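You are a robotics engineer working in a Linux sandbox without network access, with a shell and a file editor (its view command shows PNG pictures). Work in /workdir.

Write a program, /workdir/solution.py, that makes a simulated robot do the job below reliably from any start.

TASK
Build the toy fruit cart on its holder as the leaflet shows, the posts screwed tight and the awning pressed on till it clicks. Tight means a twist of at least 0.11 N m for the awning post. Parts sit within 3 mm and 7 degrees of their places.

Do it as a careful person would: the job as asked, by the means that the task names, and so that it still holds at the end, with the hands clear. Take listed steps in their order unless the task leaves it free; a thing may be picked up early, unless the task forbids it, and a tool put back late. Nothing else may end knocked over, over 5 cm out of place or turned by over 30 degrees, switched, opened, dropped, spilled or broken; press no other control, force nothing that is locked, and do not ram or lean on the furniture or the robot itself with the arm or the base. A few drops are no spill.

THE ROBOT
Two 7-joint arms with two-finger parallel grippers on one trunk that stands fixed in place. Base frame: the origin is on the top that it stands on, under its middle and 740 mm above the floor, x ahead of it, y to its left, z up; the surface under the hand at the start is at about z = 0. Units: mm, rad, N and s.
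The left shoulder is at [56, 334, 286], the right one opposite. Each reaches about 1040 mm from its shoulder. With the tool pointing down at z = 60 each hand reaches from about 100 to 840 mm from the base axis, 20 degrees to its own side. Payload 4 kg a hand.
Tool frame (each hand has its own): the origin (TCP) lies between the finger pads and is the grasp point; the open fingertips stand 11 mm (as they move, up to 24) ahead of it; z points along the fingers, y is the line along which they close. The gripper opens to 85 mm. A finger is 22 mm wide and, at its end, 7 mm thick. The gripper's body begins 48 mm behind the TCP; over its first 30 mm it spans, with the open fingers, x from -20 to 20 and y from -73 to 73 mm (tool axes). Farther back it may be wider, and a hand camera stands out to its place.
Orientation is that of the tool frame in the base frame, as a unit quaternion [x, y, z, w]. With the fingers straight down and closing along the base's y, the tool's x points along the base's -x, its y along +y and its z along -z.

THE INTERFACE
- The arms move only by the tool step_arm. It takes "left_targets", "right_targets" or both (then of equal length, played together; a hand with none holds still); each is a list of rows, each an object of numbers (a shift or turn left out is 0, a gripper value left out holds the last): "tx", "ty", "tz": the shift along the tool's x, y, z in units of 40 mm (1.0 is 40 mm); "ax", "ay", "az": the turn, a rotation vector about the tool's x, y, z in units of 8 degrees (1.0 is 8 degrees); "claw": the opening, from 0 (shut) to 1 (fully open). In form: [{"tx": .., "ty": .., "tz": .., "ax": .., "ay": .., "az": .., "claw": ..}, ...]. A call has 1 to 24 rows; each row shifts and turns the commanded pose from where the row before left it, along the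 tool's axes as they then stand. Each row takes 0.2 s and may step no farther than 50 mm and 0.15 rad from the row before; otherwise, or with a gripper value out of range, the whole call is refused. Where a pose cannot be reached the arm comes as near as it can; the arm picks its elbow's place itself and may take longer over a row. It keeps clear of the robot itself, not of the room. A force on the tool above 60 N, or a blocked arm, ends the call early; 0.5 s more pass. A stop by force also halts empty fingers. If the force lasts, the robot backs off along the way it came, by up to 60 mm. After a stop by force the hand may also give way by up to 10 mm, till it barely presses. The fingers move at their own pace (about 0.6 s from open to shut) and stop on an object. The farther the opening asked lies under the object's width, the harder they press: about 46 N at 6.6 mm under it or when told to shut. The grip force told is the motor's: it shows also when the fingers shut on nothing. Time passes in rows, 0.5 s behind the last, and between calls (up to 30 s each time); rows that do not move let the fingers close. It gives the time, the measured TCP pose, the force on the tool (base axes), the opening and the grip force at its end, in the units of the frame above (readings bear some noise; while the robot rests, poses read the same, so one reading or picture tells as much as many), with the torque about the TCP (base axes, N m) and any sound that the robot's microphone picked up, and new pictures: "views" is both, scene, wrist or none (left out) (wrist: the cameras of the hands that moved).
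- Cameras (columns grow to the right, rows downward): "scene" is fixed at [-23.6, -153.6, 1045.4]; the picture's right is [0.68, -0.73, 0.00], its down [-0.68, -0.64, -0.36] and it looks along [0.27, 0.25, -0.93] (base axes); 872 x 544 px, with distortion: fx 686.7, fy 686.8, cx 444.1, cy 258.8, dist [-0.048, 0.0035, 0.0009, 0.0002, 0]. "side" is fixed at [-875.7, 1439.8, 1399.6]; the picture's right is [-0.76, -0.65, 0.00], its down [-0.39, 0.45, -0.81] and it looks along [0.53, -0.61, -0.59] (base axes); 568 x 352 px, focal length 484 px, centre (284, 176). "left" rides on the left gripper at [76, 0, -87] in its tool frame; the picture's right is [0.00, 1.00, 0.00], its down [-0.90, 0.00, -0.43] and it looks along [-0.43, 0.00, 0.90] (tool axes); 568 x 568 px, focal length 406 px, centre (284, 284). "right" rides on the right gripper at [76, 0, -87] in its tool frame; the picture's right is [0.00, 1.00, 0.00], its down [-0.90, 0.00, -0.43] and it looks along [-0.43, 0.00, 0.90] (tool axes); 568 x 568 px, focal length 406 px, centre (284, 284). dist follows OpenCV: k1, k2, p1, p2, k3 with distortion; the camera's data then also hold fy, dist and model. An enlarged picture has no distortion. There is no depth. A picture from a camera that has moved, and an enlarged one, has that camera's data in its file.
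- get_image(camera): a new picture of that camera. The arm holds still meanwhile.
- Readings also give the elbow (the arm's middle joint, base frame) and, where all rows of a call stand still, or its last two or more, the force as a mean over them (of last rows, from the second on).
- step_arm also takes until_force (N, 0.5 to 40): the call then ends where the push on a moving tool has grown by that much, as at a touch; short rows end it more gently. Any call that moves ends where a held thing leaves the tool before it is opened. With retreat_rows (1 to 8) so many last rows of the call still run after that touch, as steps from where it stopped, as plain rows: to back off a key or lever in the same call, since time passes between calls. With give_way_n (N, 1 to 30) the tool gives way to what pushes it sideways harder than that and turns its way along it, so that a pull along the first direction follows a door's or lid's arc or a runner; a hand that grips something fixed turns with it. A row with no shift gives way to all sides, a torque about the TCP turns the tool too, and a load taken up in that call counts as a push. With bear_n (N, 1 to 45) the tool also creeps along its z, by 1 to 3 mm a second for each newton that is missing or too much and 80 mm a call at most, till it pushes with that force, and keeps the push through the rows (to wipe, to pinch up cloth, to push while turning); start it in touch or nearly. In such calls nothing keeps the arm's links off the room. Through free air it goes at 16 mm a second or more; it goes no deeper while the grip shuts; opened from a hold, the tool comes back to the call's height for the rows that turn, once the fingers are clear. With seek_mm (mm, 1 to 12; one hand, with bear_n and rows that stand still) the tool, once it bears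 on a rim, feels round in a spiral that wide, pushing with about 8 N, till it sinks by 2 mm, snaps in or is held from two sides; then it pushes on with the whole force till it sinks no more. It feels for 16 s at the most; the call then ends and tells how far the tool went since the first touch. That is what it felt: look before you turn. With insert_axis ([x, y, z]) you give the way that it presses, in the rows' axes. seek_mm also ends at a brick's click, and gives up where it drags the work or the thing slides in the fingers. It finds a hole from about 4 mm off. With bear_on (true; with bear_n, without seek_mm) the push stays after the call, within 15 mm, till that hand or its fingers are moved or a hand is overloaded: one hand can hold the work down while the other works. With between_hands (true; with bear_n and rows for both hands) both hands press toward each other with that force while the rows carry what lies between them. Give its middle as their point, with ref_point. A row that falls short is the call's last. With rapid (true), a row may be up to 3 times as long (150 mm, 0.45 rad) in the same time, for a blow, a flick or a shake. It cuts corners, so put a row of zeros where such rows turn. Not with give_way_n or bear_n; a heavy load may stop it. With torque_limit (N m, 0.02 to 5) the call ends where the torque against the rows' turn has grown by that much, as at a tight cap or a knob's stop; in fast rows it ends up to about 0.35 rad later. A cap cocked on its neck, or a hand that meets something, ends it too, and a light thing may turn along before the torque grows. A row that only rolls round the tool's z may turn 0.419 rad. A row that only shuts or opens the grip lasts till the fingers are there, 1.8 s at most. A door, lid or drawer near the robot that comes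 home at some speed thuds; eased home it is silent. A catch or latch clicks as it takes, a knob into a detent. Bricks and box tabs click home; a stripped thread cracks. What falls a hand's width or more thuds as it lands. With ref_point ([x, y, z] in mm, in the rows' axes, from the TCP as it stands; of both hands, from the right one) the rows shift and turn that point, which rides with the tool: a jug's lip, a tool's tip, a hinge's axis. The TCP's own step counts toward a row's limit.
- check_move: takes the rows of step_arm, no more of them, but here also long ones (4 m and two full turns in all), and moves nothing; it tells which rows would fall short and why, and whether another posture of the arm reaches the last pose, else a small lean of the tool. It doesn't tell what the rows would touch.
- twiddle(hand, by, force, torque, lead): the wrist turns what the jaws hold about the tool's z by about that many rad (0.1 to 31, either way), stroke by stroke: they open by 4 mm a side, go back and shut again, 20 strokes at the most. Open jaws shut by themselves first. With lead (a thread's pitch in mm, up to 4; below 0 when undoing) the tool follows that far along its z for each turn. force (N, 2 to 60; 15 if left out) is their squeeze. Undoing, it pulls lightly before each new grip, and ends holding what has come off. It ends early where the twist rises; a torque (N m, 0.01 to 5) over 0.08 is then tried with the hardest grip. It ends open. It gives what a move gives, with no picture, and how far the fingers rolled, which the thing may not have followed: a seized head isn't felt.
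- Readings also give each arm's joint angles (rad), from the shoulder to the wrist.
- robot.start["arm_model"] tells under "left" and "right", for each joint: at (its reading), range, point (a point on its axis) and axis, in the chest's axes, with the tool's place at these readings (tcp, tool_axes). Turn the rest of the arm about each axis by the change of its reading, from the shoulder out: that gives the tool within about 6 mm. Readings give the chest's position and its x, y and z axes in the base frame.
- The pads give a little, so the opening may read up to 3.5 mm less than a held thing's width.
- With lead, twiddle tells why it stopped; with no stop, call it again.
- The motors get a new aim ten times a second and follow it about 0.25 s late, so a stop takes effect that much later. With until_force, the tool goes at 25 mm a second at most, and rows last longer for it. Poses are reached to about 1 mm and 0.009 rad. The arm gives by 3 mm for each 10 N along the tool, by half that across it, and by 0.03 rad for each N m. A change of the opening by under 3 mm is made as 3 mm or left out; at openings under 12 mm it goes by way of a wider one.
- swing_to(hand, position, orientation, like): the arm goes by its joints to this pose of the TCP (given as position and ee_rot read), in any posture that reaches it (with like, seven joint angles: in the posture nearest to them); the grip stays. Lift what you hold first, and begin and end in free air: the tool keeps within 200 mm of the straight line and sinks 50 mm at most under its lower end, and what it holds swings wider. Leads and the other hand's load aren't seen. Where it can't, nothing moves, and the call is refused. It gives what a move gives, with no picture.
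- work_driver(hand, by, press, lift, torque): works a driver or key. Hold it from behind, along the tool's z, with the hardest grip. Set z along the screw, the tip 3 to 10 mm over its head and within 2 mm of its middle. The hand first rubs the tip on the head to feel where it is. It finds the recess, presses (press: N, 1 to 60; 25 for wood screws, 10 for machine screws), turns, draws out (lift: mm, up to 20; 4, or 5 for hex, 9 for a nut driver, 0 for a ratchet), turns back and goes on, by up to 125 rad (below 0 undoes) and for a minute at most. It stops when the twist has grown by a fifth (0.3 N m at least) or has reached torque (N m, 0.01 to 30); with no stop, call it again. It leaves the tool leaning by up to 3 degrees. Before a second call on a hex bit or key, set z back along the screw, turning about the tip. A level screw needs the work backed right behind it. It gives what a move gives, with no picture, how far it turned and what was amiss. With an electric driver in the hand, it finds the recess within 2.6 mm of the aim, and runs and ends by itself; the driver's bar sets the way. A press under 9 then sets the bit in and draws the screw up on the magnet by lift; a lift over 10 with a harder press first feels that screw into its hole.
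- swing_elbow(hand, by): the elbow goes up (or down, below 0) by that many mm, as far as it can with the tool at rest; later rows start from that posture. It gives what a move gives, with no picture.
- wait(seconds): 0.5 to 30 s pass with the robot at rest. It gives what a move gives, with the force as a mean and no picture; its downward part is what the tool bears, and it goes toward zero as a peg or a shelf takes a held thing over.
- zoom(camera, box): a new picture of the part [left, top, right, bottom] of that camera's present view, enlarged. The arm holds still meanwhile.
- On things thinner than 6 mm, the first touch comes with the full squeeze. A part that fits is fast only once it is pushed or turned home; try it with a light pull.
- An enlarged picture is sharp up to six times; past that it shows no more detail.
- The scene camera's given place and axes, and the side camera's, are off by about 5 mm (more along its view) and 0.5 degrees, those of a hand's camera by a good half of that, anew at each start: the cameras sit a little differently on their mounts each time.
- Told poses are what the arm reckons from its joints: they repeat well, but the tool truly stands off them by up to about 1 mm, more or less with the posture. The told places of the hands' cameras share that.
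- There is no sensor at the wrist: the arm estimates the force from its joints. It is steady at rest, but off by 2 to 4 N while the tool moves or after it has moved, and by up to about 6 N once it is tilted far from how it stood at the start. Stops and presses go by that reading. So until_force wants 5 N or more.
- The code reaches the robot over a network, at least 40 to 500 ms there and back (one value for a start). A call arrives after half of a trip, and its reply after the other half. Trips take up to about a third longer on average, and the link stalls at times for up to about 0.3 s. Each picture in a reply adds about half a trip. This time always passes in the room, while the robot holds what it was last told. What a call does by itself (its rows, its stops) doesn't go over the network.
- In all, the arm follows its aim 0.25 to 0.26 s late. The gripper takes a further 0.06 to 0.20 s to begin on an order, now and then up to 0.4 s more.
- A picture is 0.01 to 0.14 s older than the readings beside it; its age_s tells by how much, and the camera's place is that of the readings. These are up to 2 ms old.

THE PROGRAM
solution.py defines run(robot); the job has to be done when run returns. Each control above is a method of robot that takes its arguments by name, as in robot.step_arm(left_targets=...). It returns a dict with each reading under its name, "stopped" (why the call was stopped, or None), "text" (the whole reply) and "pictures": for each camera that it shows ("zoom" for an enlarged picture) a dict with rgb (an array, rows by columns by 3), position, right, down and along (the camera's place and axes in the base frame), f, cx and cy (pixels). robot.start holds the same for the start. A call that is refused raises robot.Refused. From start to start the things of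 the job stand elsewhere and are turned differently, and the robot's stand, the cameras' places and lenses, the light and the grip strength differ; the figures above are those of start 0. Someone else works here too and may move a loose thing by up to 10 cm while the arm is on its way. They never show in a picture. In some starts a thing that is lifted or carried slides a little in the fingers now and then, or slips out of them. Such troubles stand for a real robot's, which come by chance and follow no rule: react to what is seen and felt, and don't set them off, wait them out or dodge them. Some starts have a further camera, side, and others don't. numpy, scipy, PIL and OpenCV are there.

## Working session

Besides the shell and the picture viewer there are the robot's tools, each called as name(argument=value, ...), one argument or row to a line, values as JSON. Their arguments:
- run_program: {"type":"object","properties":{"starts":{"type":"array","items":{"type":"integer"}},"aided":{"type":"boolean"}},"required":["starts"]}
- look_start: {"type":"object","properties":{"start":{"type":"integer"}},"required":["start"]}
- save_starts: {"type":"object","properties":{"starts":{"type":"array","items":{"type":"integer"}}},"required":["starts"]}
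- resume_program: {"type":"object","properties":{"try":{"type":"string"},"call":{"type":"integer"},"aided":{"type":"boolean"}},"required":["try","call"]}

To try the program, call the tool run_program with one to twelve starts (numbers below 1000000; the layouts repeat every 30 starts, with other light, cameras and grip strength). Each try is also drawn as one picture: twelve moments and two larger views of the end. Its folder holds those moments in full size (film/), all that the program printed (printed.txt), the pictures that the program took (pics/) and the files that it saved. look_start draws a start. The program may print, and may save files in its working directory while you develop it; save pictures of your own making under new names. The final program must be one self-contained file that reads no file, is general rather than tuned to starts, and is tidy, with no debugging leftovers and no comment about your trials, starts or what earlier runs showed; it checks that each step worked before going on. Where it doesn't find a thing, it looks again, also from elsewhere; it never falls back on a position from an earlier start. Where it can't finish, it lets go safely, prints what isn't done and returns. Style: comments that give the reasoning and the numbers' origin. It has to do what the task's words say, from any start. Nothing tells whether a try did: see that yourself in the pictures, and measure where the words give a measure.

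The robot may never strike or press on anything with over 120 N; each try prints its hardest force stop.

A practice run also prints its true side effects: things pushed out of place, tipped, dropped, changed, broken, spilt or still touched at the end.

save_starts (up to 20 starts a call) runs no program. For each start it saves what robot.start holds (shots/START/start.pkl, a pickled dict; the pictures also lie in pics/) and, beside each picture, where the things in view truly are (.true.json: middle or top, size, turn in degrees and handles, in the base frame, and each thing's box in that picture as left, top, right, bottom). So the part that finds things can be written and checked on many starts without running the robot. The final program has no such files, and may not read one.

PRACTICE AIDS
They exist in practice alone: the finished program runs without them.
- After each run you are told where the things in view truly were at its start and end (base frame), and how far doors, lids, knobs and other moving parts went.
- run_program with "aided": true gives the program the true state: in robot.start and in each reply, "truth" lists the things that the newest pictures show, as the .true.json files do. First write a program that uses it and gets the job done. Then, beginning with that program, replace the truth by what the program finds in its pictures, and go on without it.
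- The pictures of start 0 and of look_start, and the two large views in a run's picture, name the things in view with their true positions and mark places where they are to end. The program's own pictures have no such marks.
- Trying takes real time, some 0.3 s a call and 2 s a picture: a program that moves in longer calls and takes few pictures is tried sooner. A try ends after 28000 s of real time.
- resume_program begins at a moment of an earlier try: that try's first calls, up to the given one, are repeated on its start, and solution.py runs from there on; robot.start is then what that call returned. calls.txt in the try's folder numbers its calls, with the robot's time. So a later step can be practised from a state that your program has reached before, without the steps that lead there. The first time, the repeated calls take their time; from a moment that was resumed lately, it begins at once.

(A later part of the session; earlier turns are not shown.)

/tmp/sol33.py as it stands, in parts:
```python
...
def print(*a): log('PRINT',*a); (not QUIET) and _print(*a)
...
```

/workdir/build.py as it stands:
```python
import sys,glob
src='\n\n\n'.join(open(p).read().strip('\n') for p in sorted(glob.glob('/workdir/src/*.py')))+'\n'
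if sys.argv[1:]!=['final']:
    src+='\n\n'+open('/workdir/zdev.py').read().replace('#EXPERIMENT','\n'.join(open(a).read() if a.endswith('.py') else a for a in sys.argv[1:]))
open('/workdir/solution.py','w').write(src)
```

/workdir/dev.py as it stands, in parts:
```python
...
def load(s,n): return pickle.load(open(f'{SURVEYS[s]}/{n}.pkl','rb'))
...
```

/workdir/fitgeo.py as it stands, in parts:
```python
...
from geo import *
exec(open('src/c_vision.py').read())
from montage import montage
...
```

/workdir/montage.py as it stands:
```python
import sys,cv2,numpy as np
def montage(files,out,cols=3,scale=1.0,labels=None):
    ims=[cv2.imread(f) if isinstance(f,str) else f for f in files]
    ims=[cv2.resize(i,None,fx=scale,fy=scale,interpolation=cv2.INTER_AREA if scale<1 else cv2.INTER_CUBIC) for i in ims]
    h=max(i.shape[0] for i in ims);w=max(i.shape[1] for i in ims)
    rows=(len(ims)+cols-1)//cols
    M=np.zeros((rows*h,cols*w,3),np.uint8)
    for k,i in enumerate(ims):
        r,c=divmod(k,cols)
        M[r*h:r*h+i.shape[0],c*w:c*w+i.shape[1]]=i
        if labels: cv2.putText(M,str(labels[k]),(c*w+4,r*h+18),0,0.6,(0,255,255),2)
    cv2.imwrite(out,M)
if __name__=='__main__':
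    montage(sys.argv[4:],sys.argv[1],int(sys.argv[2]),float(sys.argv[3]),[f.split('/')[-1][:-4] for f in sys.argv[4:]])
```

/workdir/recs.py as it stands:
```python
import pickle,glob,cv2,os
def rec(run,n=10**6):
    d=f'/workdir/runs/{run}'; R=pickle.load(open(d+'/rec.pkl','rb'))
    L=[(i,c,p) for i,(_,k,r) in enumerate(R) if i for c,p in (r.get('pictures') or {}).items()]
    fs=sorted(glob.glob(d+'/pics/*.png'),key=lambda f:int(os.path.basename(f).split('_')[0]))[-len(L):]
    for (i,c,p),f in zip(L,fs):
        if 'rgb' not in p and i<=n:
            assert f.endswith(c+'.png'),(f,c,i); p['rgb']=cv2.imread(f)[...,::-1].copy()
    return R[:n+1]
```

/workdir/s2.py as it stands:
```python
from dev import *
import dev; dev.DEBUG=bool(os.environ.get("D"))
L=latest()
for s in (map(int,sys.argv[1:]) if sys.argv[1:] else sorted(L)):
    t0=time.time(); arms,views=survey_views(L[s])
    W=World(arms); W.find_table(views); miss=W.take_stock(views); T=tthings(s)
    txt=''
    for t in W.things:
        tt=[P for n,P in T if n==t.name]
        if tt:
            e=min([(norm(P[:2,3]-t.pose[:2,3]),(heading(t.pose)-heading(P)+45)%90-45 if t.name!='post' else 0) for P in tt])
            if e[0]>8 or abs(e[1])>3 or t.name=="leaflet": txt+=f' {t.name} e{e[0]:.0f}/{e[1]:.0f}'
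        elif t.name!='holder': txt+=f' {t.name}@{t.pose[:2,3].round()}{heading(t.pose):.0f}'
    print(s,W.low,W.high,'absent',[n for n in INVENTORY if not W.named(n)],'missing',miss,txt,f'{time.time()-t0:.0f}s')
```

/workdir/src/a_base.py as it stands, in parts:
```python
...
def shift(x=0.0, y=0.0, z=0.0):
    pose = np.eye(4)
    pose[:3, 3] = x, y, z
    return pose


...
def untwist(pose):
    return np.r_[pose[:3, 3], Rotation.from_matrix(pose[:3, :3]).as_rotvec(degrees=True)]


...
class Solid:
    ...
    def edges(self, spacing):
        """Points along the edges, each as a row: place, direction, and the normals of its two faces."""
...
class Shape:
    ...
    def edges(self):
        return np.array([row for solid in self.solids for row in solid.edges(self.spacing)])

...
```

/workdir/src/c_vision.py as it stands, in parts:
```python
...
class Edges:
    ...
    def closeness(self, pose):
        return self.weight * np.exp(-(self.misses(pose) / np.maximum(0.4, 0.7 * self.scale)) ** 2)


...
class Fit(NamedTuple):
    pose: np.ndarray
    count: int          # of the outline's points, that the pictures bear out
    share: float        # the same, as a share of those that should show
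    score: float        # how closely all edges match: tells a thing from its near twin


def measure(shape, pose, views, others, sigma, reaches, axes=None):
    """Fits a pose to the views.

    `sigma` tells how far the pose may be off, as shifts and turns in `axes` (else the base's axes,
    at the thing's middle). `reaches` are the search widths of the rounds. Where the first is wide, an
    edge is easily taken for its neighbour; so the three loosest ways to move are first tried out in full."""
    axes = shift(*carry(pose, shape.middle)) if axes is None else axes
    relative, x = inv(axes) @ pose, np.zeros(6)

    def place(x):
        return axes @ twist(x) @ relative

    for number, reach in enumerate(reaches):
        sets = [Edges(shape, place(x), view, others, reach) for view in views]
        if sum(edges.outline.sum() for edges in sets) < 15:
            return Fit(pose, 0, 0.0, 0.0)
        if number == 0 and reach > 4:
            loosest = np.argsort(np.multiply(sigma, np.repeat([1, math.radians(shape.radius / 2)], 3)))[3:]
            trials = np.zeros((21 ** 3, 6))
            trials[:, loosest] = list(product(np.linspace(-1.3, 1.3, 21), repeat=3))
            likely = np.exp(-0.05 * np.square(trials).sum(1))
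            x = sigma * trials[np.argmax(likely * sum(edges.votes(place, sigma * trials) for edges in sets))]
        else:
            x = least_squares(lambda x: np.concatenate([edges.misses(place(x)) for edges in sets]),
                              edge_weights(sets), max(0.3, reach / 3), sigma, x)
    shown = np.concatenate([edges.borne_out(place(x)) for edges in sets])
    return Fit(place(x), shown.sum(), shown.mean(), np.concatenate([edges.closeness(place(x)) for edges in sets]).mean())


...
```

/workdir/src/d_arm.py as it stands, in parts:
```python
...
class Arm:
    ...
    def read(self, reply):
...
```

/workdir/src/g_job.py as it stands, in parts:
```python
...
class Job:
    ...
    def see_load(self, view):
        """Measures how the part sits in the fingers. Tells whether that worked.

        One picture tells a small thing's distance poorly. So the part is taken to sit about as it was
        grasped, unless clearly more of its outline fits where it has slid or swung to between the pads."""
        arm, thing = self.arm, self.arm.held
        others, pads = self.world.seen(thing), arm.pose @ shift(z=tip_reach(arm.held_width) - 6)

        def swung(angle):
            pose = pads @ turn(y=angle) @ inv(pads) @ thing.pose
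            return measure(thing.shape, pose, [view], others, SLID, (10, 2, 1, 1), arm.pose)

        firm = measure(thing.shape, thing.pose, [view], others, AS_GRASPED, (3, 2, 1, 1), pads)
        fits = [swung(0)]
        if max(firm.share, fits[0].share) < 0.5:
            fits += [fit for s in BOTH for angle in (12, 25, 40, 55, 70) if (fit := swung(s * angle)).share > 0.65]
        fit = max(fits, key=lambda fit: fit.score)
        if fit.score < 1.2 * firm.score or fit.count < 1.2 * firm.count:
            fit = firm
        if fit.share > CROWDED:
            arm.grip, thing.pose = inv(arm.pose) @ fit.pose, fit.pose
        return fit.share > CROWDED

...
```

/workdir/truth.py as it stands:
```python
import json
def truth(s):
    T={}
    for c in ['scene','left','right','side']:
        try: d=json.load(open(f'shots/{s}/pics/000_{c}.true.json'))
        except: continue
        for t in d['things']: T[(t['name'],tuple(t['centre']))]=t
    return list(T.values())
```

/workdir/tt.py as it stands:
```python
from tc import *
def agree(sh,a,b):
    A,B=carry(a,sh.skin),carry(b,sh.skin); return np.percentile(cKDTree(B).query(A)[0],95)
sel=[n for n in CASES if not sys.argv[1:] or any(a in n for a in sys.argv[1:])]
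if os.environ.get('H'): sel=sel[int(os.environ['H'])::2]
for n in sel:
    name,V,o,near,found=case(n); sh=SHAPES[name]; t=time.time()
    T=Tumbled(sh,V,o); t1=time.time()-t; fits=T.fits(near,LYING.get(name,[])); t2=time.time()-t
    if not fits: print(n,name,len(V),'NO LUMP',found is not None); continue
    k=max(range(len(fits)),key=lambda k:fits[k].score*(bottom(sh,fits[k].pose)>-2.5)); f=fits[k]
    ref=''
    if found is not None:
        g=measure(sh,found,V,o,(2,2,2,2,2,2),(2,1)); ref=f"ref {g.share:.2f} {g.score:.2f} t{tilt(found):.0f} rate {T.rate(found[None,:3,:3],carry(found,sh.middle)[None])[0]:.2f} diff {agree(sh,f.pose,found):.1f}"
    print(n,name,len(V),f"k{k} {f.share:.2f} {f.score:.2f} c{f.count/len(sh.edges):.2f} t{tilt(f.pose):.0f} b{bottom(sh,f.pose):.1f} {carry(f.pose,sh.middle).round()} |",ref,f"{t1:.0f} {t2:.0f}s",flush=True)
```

```bash
cd /workdir && cat > sl3.py <<'E'
from dev import *
n=0
for p in sorted(glob.glob('/tmp/sl_0*.pkl')):
    for call,who,name,tool,before,fits in pickle.load(open(p,'rb')):
        firm=fits[0]; n+=1
        k=max(range(1,len(fits)),key=lambda k:fits[k][3]); f=fits[k]
        if f[3]>1.1*firm[3]:
            pads=tool@shift(z=12); d=lambda P:untwist(inv(pads)@P@inv(before)@pads)[[0,2,4]].round(1)
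            print(p[8:-4],call,who,name,f'firm {d(firm[0])} sh {firm[1]:.2f} sum {firm[3]:.0f} | k{k} {d(f[0])} sh {f[1]:.2f} ratio {f[3]/firm[3]:.2f} mean {f[2]/firm[2]:.2f} cnt {f[4]/max(firm[4],1):.2f}')
print(n)
E
python3 sl3.py | cut -c1-170 | head -70
```

```text
033_start12 40 set_down deck firm [-0.1  0.7  0.3] sh 0.78 sum 182 | k1 [-0.2  1.9 -0.1] sh 0.93 ratio 1.41 mean 1.41 cnt 0.00
033_start12 52 set_down sign firm [-0.8 -0.2 -0.6] sh 0.95 sum 56 | k1 [ 0.4 -1.6 -1.7] sh 0.95 ratio 1.12 mean 1.12 cnt 0.00
033_start12 304 aim sign firm [-0.3 -0.  -0.1] sh 0.49 sum 35 | k1 [ 0.7 -3.  -8.7] sh 0.96 ratio 1.50 mean 1.52 cnt 0.00
033_start12 310 went_along sign firm [0.3 0.1 0.1] sh 0.69 sum 26 | k1 [0.9 2.  9.2] sh 0.64 ratio 1.10 mean 1.12 cnt 0.00
033_start14 39 set_down wheels firm [-0.3 -0.4 -0.1] sh 0.83 sum 118 | k1 [-0.6 -1.8  2.3] sh 0.84 ratio 1.25 mean 1.25 cnt 0.00
033_start14 106 aim handle firm [ 0.1 -0.3 -0.6] sh 0.75 sum 73 | k1 [ 0.7 -1.6 -0.1] sh 0.69 ratio 1.12 mean 1.12 cnt 0.00
033_start14 273 went_along sign firm [-0.   0.   0.4] sh 0.58 sum 20 | k1 [-2.3  4.6  8.9] sh 0.88 ratio 1.57 mean 1.96 cnt 0.00
033_start14 276 aim sign firm [-0.   0.1 -0.2] sh 0.39 sum 38 | k1 [-3.6  3.4 -4.7] sh 0.68 ratio 1.33 mean 1.34 cnt 0.00
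033_start14 365 set_down sign firm [-0.3  0.1 -0.3] sh 0.48 sum 15 | k1 [ 1.9  1.1 -9. ] sh 0.58 ratio 1.89 mean 1.32 cnt 0.00
033_start14 400 aim sign firm [0.2 0.1 0.4] sh 0.67 sum 31 | k1 [-1.1  1.8  4.8] sh 0.65 ratio 1.24 mean 1.24 cnt 0.00
033_start15 168 aim post firm [0.6 0.1 0.1] sh 0.57 sum 39 | k1 [ 1.8  3.3 -1.6] sh 0.67 ratio 1.10 mean 1.07 cnt 0.00
033_start15 277 went_along sign firm [-0.3 -0.   0.5] sh 0.72 sum 17 | k1 [-3.5  5.1  8.1] sh 0.72 ratio 1.58 mean 1.73 cnt 0.00
033_start15 280 aim sign firm [ 0.5  0.2 -0.4] sh 0.51 sum 34 | k1 [-0.9  1.4 -4.9] sh 0.72 ratio 1.39 mean 1.32 cnt 0.00
033_start16 175 aim post firm [-1.2 -0.2 -0.5] sh 0.60 sum 33 | k1 [-1.3  3.5 -1.7] sh 0.64 ratio 1.15 mean 1.15 cnt 0.00
033_start16 291 aim sign firm [-0.6 -0.1 -0.3] sh 0.73 sum 32 | k1 [ 0.6 -1.6 -1.4] sh 0.74 ratio 1.15 mean 1.15 cnt 0.00
033_start16 296 went_along sign firm [0.  0.1 0.5] sh 0.73 sum 20 | k1 [0.4 1.2 7.5] sh 0.97 ratio 1.39 mean 1.79 cnt 0.00
033_start16 299 aim sign firm [-0.2  0.   0. ] sh 0.50 sum 31 | k1 [-3.1  1.9 -5.8] sh 0.76 ratio 1.24 mean 1.25 cnt 0.00
033_start16 325 went_along sign firm [-0.   0.   0.4] sh 0.88 sum 24 | k1 [0.3 0.2 4.1] sh 0.92 ratio 1.14 mean 1.18 cnt 0.00
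033_start17 276 went_along sign firm [-0.2 -0.   0.3] sh 0.50 sum 19 | k1 [-0.7  2.4  9.7] sh 0.68 ratio 1.34 mean 1.63 cnt 0.00
033_start17 298 aim sign firm [-0.1 -0.   0.1] sh 0.46 sum 33 | k1 [-4.3  3.4 -6. ] sh 0.75 ratio 1.21 mean 1.22 cnt 0.00
033_start17 300 aim sign firm [0.2 0.  0. ] sh 0.79 sum 42 | k1 [ 4.5 -4.3 -2.9] sh 0.89 ratio 1.17 mean 1.17 cnt 0.00
033_start17 318 aim sign firm [ 0.1  0.1 -0.2] sh 0.80 sum 47 | k1 [ 5.3 -5.2 -3.7] sh 0.88 ratio 1.22 mean 1.21 cnt 0.00
033_start17 324 went_along sign firm [0.1 0.  0.4] sh 0.53 sum 17 | k1 [-0.9  2.5  7.8] sh 0.81 ratio 1.41 mean 1.93 cnt 0.00
033_start17 327 set_down sign firm [ 1.   0.4 -0.5] sh 0.51 sum 40 | k1 [ 3.7 -3.2 -8.1] sh 0.95 ratio 1.48 mean 1.49 cnt 0.00
033_start17 344 went_along sign firm [0.1 0.1 0.4] sh 0.70 sum 26 | k1 [-1.6  2.4  5.4] sh 0.85 ratio 1.25 mean 1.34 cnt 0.00
033_start19 115 went_along handle firm [ 0.  -0.2  0.1] sh 0.44 sum 34 | k7 [-0.5  2.4  5.6] sh 0.57 ratio 1.26 mean 1.02 cnt 0.00
033_start19 314 aim sign firm [-0.1  0.1 -0.2] sh 0.52 sum 44 | k1 [ 1.7 -3.2 -8.9] sh 0.97 ratio 1.36 mean 1.36 cnt 0.00
033_start21 138 went_along handle firm [-0.1 -0.2  0.1] sh 0.44 sum 34 | k1 [ 0.3 -0.8  0.4] sh 0.44 ratio 1.13 mean 1.08 cnt 0.00
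033_start21 286 went_along sign firm [0.2 0.1 0.5] sh 0.49 sum 18 | k1 [-2.1  4.4  7.8] sh 0.63 ratio 1.57 mean 1.91 cnt 0.00
033_start22 133 aim deck firm [0.7 0.2 0.5] sh 0.87 sum 219 | k1 [ 2.4  0.1 -0. ] sh 0.97 ratio 1.40 mean 1.41 cnt 0.00
033_start22 147 aim post firm [0.5 0.1 0.4] sh 0.91 sum 58 | k1 [ 1.2 -0.6  0.2] sh 0.94 ratio 1.16 mean 1.12 cnt 0.00
033_start22 293 went_along sign firm [-0.1 -0.   0. ] sh 0.31 sum 18 | k8 [ 2.9  2.9 20.7] sh 0.29 ratio 1.35 mean 0.95 cnt 0.00
034_start49 292 aim sign firm [-0.  -0.1 -0. ] sh 0.91 sum 39 | k1 [ 1.9 -2.5 -1.5] sh 0.91 ratio 1.31 mean 1.31 cnt 1.00
034_start49 297 went_along sign firm [-0.1  0.   0.5] sh 0.64 sum 19 | k1 [0.3 1.4 7.4] sh 0.92 ratio 1.39 mean 1.73 cnt 0.97
034_start55 269 went_along sign firm [0.1 0.1 0.5] sh 0.70 sum 25 | k1 [-1.6  2.7  5.9] sh 0.89 ratio 1.39 mean 1.68 cnt 0.92
034_start56 195 aim purple firm [-0.1  0.4  0.1] sh 0.69 sum 80 | k1 [-1.9  3.7  1.1] sh 0.92 ratio 1.87 mean 1.87 cnt 1.33
034_start56 244 aim green firm [2.  0.7 0.1] sh 0.61 sum 73 | k1 [0.4 4.1 0.8] sh 0.84 ratio 1.87 mean 1.88 cnt 1.36
034_start56 281 aim sign firm [ 2.3  0.7 -0.7] sh 0.65 sum 37 | k1 [ 2.1  1.7 -1.7] sh 0.90 ratio 1.50 mean 1.49 cnt 1.40
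034_start56 286 went_along sign firm [0.1 0.  0.1] sh 0.72 sum 24 | k1 [-2.8  5.1  7.9] sh 0.86 ratio 1.15 mean 1.39 cnt 0.86
034_start58 236 aim orange firm [ 0.3  0.4 -0.1] sh 0.77 sum 99 | k1 [-0.9  2.7  0.1] sh 0.90 ratio 1.31 mean 1.31 cnt 1.18
034_start58 238 aim orange firm [-0.3  0.4  0.3] sh 0.84 sum 91 | k1 [-1.5  2.3 -0.1] sh 0.88 ratio 1.38 mean 1.37 cnt 1.07
034_start58 257 went_along orange firm [0.1 0.4 0.3] sh 0.89 sum 93 | k1 [-1.   2.  -0.4] sh 0.90 ratio 1.20 mean 1.19 cnt 1.02
034_start58 309 went_along sign firm [-0.   0.1  0.4] sh 0.67 sum 21 | k1 [-0.9  2.8  7.7] sh 0.95 ratio 1.53 mean 1.88 cnt 0.97
034_start59 38 set_down wheels firm [-0.3 -0.3 -0.1] sh 0.83 sum 129 | k1 [-0.8 -1.3  2.2] sh 0.83 ratio 1.14 mean 1.15 cnt 1.01
034_start59 124 aim deck firm [0.  0.1 0.6] sh 0.86 sum 213 | k1 [ 2.2 -0.1  0. ] sh 0.99 ratio 1.33 mean 1.37 cnt 1.16
034_start59 125 aim deck firm [-0.1 -0.1  0. ] sh 0.84 sum 224 | k1 [ 2.3 -0.5 -0.6] sh 0.98 ratio 1.27 mean 1.31 cnt 1.15
034_start59 126 set_down deck firm [-0.1  0.1  0. ] sh 0.86 sum 208 | k1 [ 2.5 -0.3 -0.6] sh 0.98 ratio 1.34 mean 1.38 cnt 1.13
034_start59 209 went_along purple firm [ 0.3 -0.1  0.2] sh 0.62 sum 27 | k1 [ 0.7 -0.7  1.9] sh 0.67 ratio 1.11 mean 1.05 cnt 1.14
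034_start59 240 went_along green firm [-0.1 -0.2  0.3] sh 0.55 sum 24 | k1 [0.  0.2 5. ] sh 0.55 ratio 1.17 mean 1.21 cnt 0.96
034_start59 276 went_along sign firm [-0.3 -0.   0.6] sh 0.47 sum 19 | k1 [-2.4  3.3  5.7] sh 0.84 ratio 1.45 mean 1.92 cnt 1.12
606
```

```bash
cd /workdir && cat > ed.py <<'E'
def sub(p,a,b):
    p={'A':'src/a_base.py','M':'src/b_models.py','V':'src/c_vision.py','R':'src/d_arm.py','W':'src/e_world.py','P':'src/f_plan.py','J':'src/g_job.py'}.get(p,p)
    s=open(p).read(); assert s.count(a)==1,(p,a,s.count(a)); open(p,'w').write(s.replace(a,b))
E
python3 - <<'E'
from ed import sub
sub('V','np.concatenate([edges.closeness(place(x)) for edges in sets]).mean())','sum(edges.closeness(place(x)).sum() for edges in sets))')
sub('V','# how closely all edges match: tells a thing from its near twin','# how many edges of any kind match, and how closely: tells rival poses apart')
sub('J','''        if fit.score < 1.2 * firm.score or fit.count < 1.2 * firm.count:
            fit = firm''','''        # The sign's printed border mimics its edges; only its true outline counts as proof.
        if fit.score < 1.25 * firm.score or thing.name == "sign" and fit.count < 1.2 * firm.count:
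            fit = firm''')
sub('J','unless clearly more of its outline fits where','unless its edges fit clearly better where')
sub('J','.share > 0.65]','.share > 0.6]')
E
cat tc.py; ls cases | tr '\n' ' '; grep -n "find_near deck" runs/034*/log.txt | cut -c1-120
```

```text
from dev import *
from functools import lru_cache
def _mk(d): return SHAPES[d] if isinstance(d,str) else Shape(*[Solid(*s) for s in d[:-1]],spacing=d[-1])
def case(n):
    d=pickle.load(open(f'/workdir/cases/{n}.pkl','rb')); V=[]
    for rgb,f,ce,cam,table,m in d['views']:
        w=View(dict(rgb=rgb,f=f,cx=ce[0],cy=ce[1]),cam,[(_mk(s),q) for s,q in m]); w.rgb=rgb.astype(np.float32); w.table=table; V.append(w)
    return d['name'],V,[(_mk(s),q) for s,q in d['others']],d['near'],d['found']
CASES=sorted(os.path.basename(p)[:-4] for p in glob.glob('/workdir/cases/*.pkl'))
if __name__=='__main__':
    ims=[]
    for n in sys.argv[1:]:
        name,V,o,near,found=case(n)
        for v in V:
            im=bgr(v.rgb)
            if found is not None: draw(im,SHAPES[name],found,v,o)
            ims.append(im)
    montage(ims,'v/a.png',3,0.75,[n for n in sys.argv[1:] for _ in range(3)])
026_start0_42.pkl 026_start6_104.pkl 026_start6_120.pkl 026_start6_202.pkl 026_start6_331.pkl 026_start6_352.pkl 026_start6_368.pkl 026_start6_389.pkl 026_start6_397.pkl 027_start0_138.pkl 027_start0_170.pkl 027_start0_174.pkl 027_start0_73.pkl 027_start8_145.pkl 027_start8_160.pkl 027_start8_193.pkl 027_start8_197.pkl 029_start8_72.pkl 032_start2_102.pkl 032_start2_132.pkl 032_start2_161.pkl 032_start2_199.pkl 032_start2_229.pkl 032_start2_59.pkl 032_start2_91.pkl 032_start7_122.pkl 032_start7_132.pkl 032_start7_163.pkl 032_start7_213.pkl 032_start7_243.pkl 032_start7_295.pkl 032_start7_335.pkl 032_start7_371.pkl 032_start7_381.pkl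 032_start7_417.pkl 032_start7_453.pkl 032_start7_485.pkl 032_start7_58.pkl 032_start7_99.pkl 033_start15_349.pkl 033_start15_364.pkl 033_start15_378.pkl 033_start15_389.pkl 033_start15_450.pkl 033_start15_456.pkl runs/034_start45/log.txt:285:== find_near deck[346.1 30.7 77.2 y-89.7 t0.2] 
```

```bash
cd /workdir && python3 mkcases.py 034_start45 9999 | cut -c1-100; ls cases | grep 034; (H=0 python3 tt.py > /tmp/tt0.txt 2>&1 &); H=1 timeout 500 python3 tt.py > /tmp/tt1.txt 2>&1; sleep 15; cat /tmp/tt0.txt /tmp/tt1.txt | sort | cut -c1-150
```

```text
EXC RuntimeError('dev stop')
034_start45 Traceback (most recent call last):
  File "/workdir/runs/034_start45/solution.py", line 2019, in g
    try: return f(self,*a,**k)
                ~^^^^^^^^^^^^^
  File "/workdir/runs/034_start45/solut
034_start45_159.pkl
034_start45_165.pkl
034_start45_176.pkl
034_start45_41.pkl
026_start0_42 chassis 3 k3 0.87 892.21 c0.40 t0 b-0.0 [255. 370.  20.] | ref 0.87 892.41 t0 rate 0.81 diff 0.0 1 3s
026_start6_104 handle 3 k2 0.80 466.15 c0.51 t20 b24.0 [348.  43.  46.] |  0 2s
026_start6_120 handle 3 k2 0.81 515.12 c0.53 t20 b24.5 [348.  44.  47.] |  1 2s
026_start6_202 handle 3 k2 0.80 482.45 c0.51 t20 b24.3 [348.  43.  46.] | ref 0.80 482.85 t21 rate 0.66 diff 2.7 0 2s
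026_start6_331 green 3 k2 0.84 478.11 c0.27 t1 b-0.1 [ 535. -172.   15.] | ref 0.84 476.76 t0 rate 0.46 diff 1.5 1 4s
026_start6_352 purple 3 k1 0.67 343.55 c0.18 t0 b42.4 [346. -25.  58.] |  1 4s
026_start6_368 purple 3 k4 0.67 358.39 c0.18 t0 b42.4 [346. -25.  58.] |  1 4s
026_start6_389 purple 3 k4 0.23 103.04 c0.04 t150 b-2.1 [434. 231.  17.] |  0 4s
026_start6_397 purple 3 k6 0.33 125.19 c0.06 t147 b1.2 [419. 265.  20.] |  0 4s
027_start0_138 post 3 k0 0.87 262.75 c0.25 t60 b0.6 [400.  67.  37.] | ref 0.85 245.63 t60 rate 0.80 diff 2.6 0 3s
027_start0_170 post 3 k1 0.93 281.59 c0.25 t92 b0.4 [423.  84.  10.] | ref 0.92 279.07 t92 rate 0.73 diff 1.8 1 3s
027_start0_174 post 3 k8 0.89 253.80 c0.24 t91 b-0.6 [424.  85.   9.] | ref 0.89 252.83 t92 rate 0.71 diff 0.5 0 2s
027_start0_73 wheels 3 k1 0.74 553.78 c0.27 t75 b0.4 [105. 156.  25.] | ref 0.73 539.61 t0 rate 0.68 diff 2.3 1 4s
027_start8_145 post 3 k0 0.98 252.41 c0.24 t0 b0.7 [ 431. -196.   55.] | ref 0.99 258.59 t0 rate 0.73 diff 2.0 0 2s
027_start8_160 post 3 k5 0.78 210.67 c0.22 t71 b0.5 [359. -29.  28.] | ref 0.79 211.89 t71 rate 0.78 diff 1.9 0 2s
027_start8_193 post 3 k1 0.93 236.63 c0.25 t92 b1.0 [363. -39.  10.] | ref 0.92 231.43 t92 rate 0.77 diff 2.1 0 2s
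027_start8_197 post 3 k6 0.94 225.12 c0.25 t92 b0.6 [363. -39.  10.] | ref 0.92 223.87 t92 rate 0.74 diff 1.5 0 2s
029_start8_72 purple 3 k3 0.74 380.97 c0.23 t1 b0.4 [380. -74.  16.] | ref 0.74 383.74 t1 rate 0.46 diff 1.5 0 4s
032_start2_102 wheels 3 k1 0.75 572.83 c0.27 t59 b-0.4 [216.  27.  24.] | ref 0.74 573.38 t0 rate 0.75 diff 1.7 0 4s
032_start2_132 wheels 3 k1 0.66 455.34 c0.24 t83 b0.5 [386. -23.  36.] | ref 0.66 464.56 t17 rate 0.67 diff 2.1 1 5s
032_start2_161 handle 3 k2 0.88 532.55 c0.62 t1 b0.5 [242.  37.   8.] | ref 0.87 529.49 t0 rate 0.61 diff 0.2 0 2s
032_start2_199 deck 3 k5 0.93 900.77 c0.49 t0 b0.9 [447.  13.   5.] | ref 0.92 898.75 t0 rate 0.84 diff 2.5 1 3s
032_start2_229 post 3 k0 0.91 294.65 c0.26 t121 b0.3 [301. 143.  31.] | ref 0.90 286.09 t121 rate 0.70 diff 2.1 0 2s
032_start2_59 chassis 3 k0 0.91 915.52 c0.40 t2 b0.1 [259. 152.  24.] | ref 0.91 916.27 t2 rate 0.94 diff 0.1 1 3s
032_start2_91 wheels 3 k2 0.73 630.56 c0.29 t144 b0.1 [207.  50.  25.] | ref 0.73 623.58 t0 rate 0.71 diff 2.0 0 4s
032_start7_122 wheels 3 k2 0.73 489.85 c0.27 t9 b0.7 [471. 247.  26.] | ref 0.72 482.23 t0 rate 0.66 diff 1.3 0 4s
032_start7_132 wheels 3 k2 0.20 96.60 c0.07 t78 b-1.3 [431. 202.  42.] | ref 0.71 460.43 t0 rate 0.65 diff 37.4 0 4s
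032_start7_163 handle 3 k0 0.64 383.53 c0.50 t1 b-0.3 [195. 228.   8.] | ref 0.65 386.72 t1 rate 0.47 diff 0.1 0 2s
032_start7_213 deck 3 k4 0.97 846.96 c0.50 t0 b0.7 [452. -54.   5.] | ref 0.96 844.54 t0 rate 0.88 diff 2.5 1 3s
032_start7_243 post 3 k2 0.94 226.19 c0.23 t92 b0.5 [ 414. -215.   10.] | ref 0.95 225.67 t92 rate 0.75 diff 2.0 0 2s
032_start7_295 post 3 k1 0.96 184.44 c0.23 t0 b0.3 [ 420. -210.   55.] | ref 0.95 168.93 t0 rate 0.66 diff 2.0 0 2s
032_start7_335 purple 3 k16 0.69 220.61 c0.15 t91 b0.0 [262. -12.  21.] | ref 0.72 230.80 t90 rate 0.42 diff 0.3 0 5s
032_start7_371 orange 3 k3 0.78 314.13 c0.24 t1 b-0.2 [140. -30.  15.] | ref 0.78 309.64 t1 rate 0.64 diff 1.5 1 5s
032_start7_381 orange 3 k3 0.67 319.38 c0.22 t0 b0.1 [226.  16.  15.] | ref 0.67 318.54 t1 rate 0.55 diff 0.1 1 5s
032_start7_417 green 3 k1 0.83 454.49 c0.28 t0 b0.6 [256. -36.  16.] | ref 0.83 451.84 t0 rate 0.59 diff 0.1 0 5s
032_start7_453 awning 3 k1 0.93 1419.16 c0.74 t0 b-0.5 [ 544. -135.   17.] | ref 0.93 1418.03 t0 rate 0.81 diff 0.1 1 4s
032_start7_485 sign 3 k5 0.85 185.69 c0.77 t88 b1.1 [463. 257.   5.] | ref 0.91 186.19 t86 rate 0.44 diff 3.6 1 3s
032_start7_58 chassis 3 k4 0.80 814.22 c0.37 t0 b-0.5 [281.  67.  20.] | ref 0.80 810.82 t0 rate 0.90 diff 0.0 0 3s
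032_start7_99 wheels 3 k2 0.71 418.15 c0.24 t19 b0.7 [456. 257.  26.] | ref 0.70 412.02 t0 rate 0.61 diff 2.1 0 4s
033_start15_349 sign 3 k11 0.99 207.21 c0.80 t91 b0.5 [438.  32.   4.] | ref 0.99 198.85 t89 rate 0.34 diff 1.6 1 3s
033_start15_364 sign 3 k8 0.97 165.98 c0.64 t91 b-0.5 [426.  35.   3.] | ref 0.97 166.54 t91 rate 0.34 diff 1.0 0 3s
033_start15_378 sign 3 k12 0.91 122.03 c0.50 t92 b-0.5 [399.  39.   3.] |  0 3s
033_start15_389 sign 3 k12 0.90 106.61 c0.47 t91 b0.1 [399.  38.   3.] |  0 3s
033_start15_450 sign 3 k6 0.65 23.65 c0.09 t91 b0.3 [  28. -321.    3.] | ref 0.64 41.09 t147 rate 0.16 diff 43.7 0 2s
033_start15_456 sign 3 k1 0.44 40.45 c0.14 t92 b66.5 [  48. -288.   96.] | ref 0.47 61.04 t90 rate 0.15 diff 14.7 0 2s
034_start45_159 deck 3 k4 0.80 724.81 c0.35 t0 b37.7 [347.  31.  42.] | ref 0.80 336.53 t180 rate 0.66 diff 9.1 0 3s
034_start45_165 chassis 3 NO LUMP False
034_start45_176 chassis 3 k1 0.30 4.20 c0.00 t102 b-1.0 [347.  82.  90.] |  0 2s
034_start45_41 wheels 3 k1 0.78 545.67 c0.29 t74 b1.0 [294. 158.  26.] | ref 0.77 536.54 t0 rate 0.79 diff 1.9 0 4s
```

```bash
cd /workdir && python3 build.py && python3 -c "
import ast;ast.parse(open('solution.py').read())" && python3 s2.py 53 54 55 2>&1 | cut -c1-250
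```

```text
53 [ -60. -550.] [730. 650.] absent [] missing []  leaflet e2/-1 carton@[642. 516.]92 9s
54 [ -60. -560.] [730. 670.] absent [] missing []  leaflet e5/0 carton@[647. 533.]92 10s
55 [-100. -610.] [690. 600.] absent ['carton'] missing []  leaflet e3/0 10s
```

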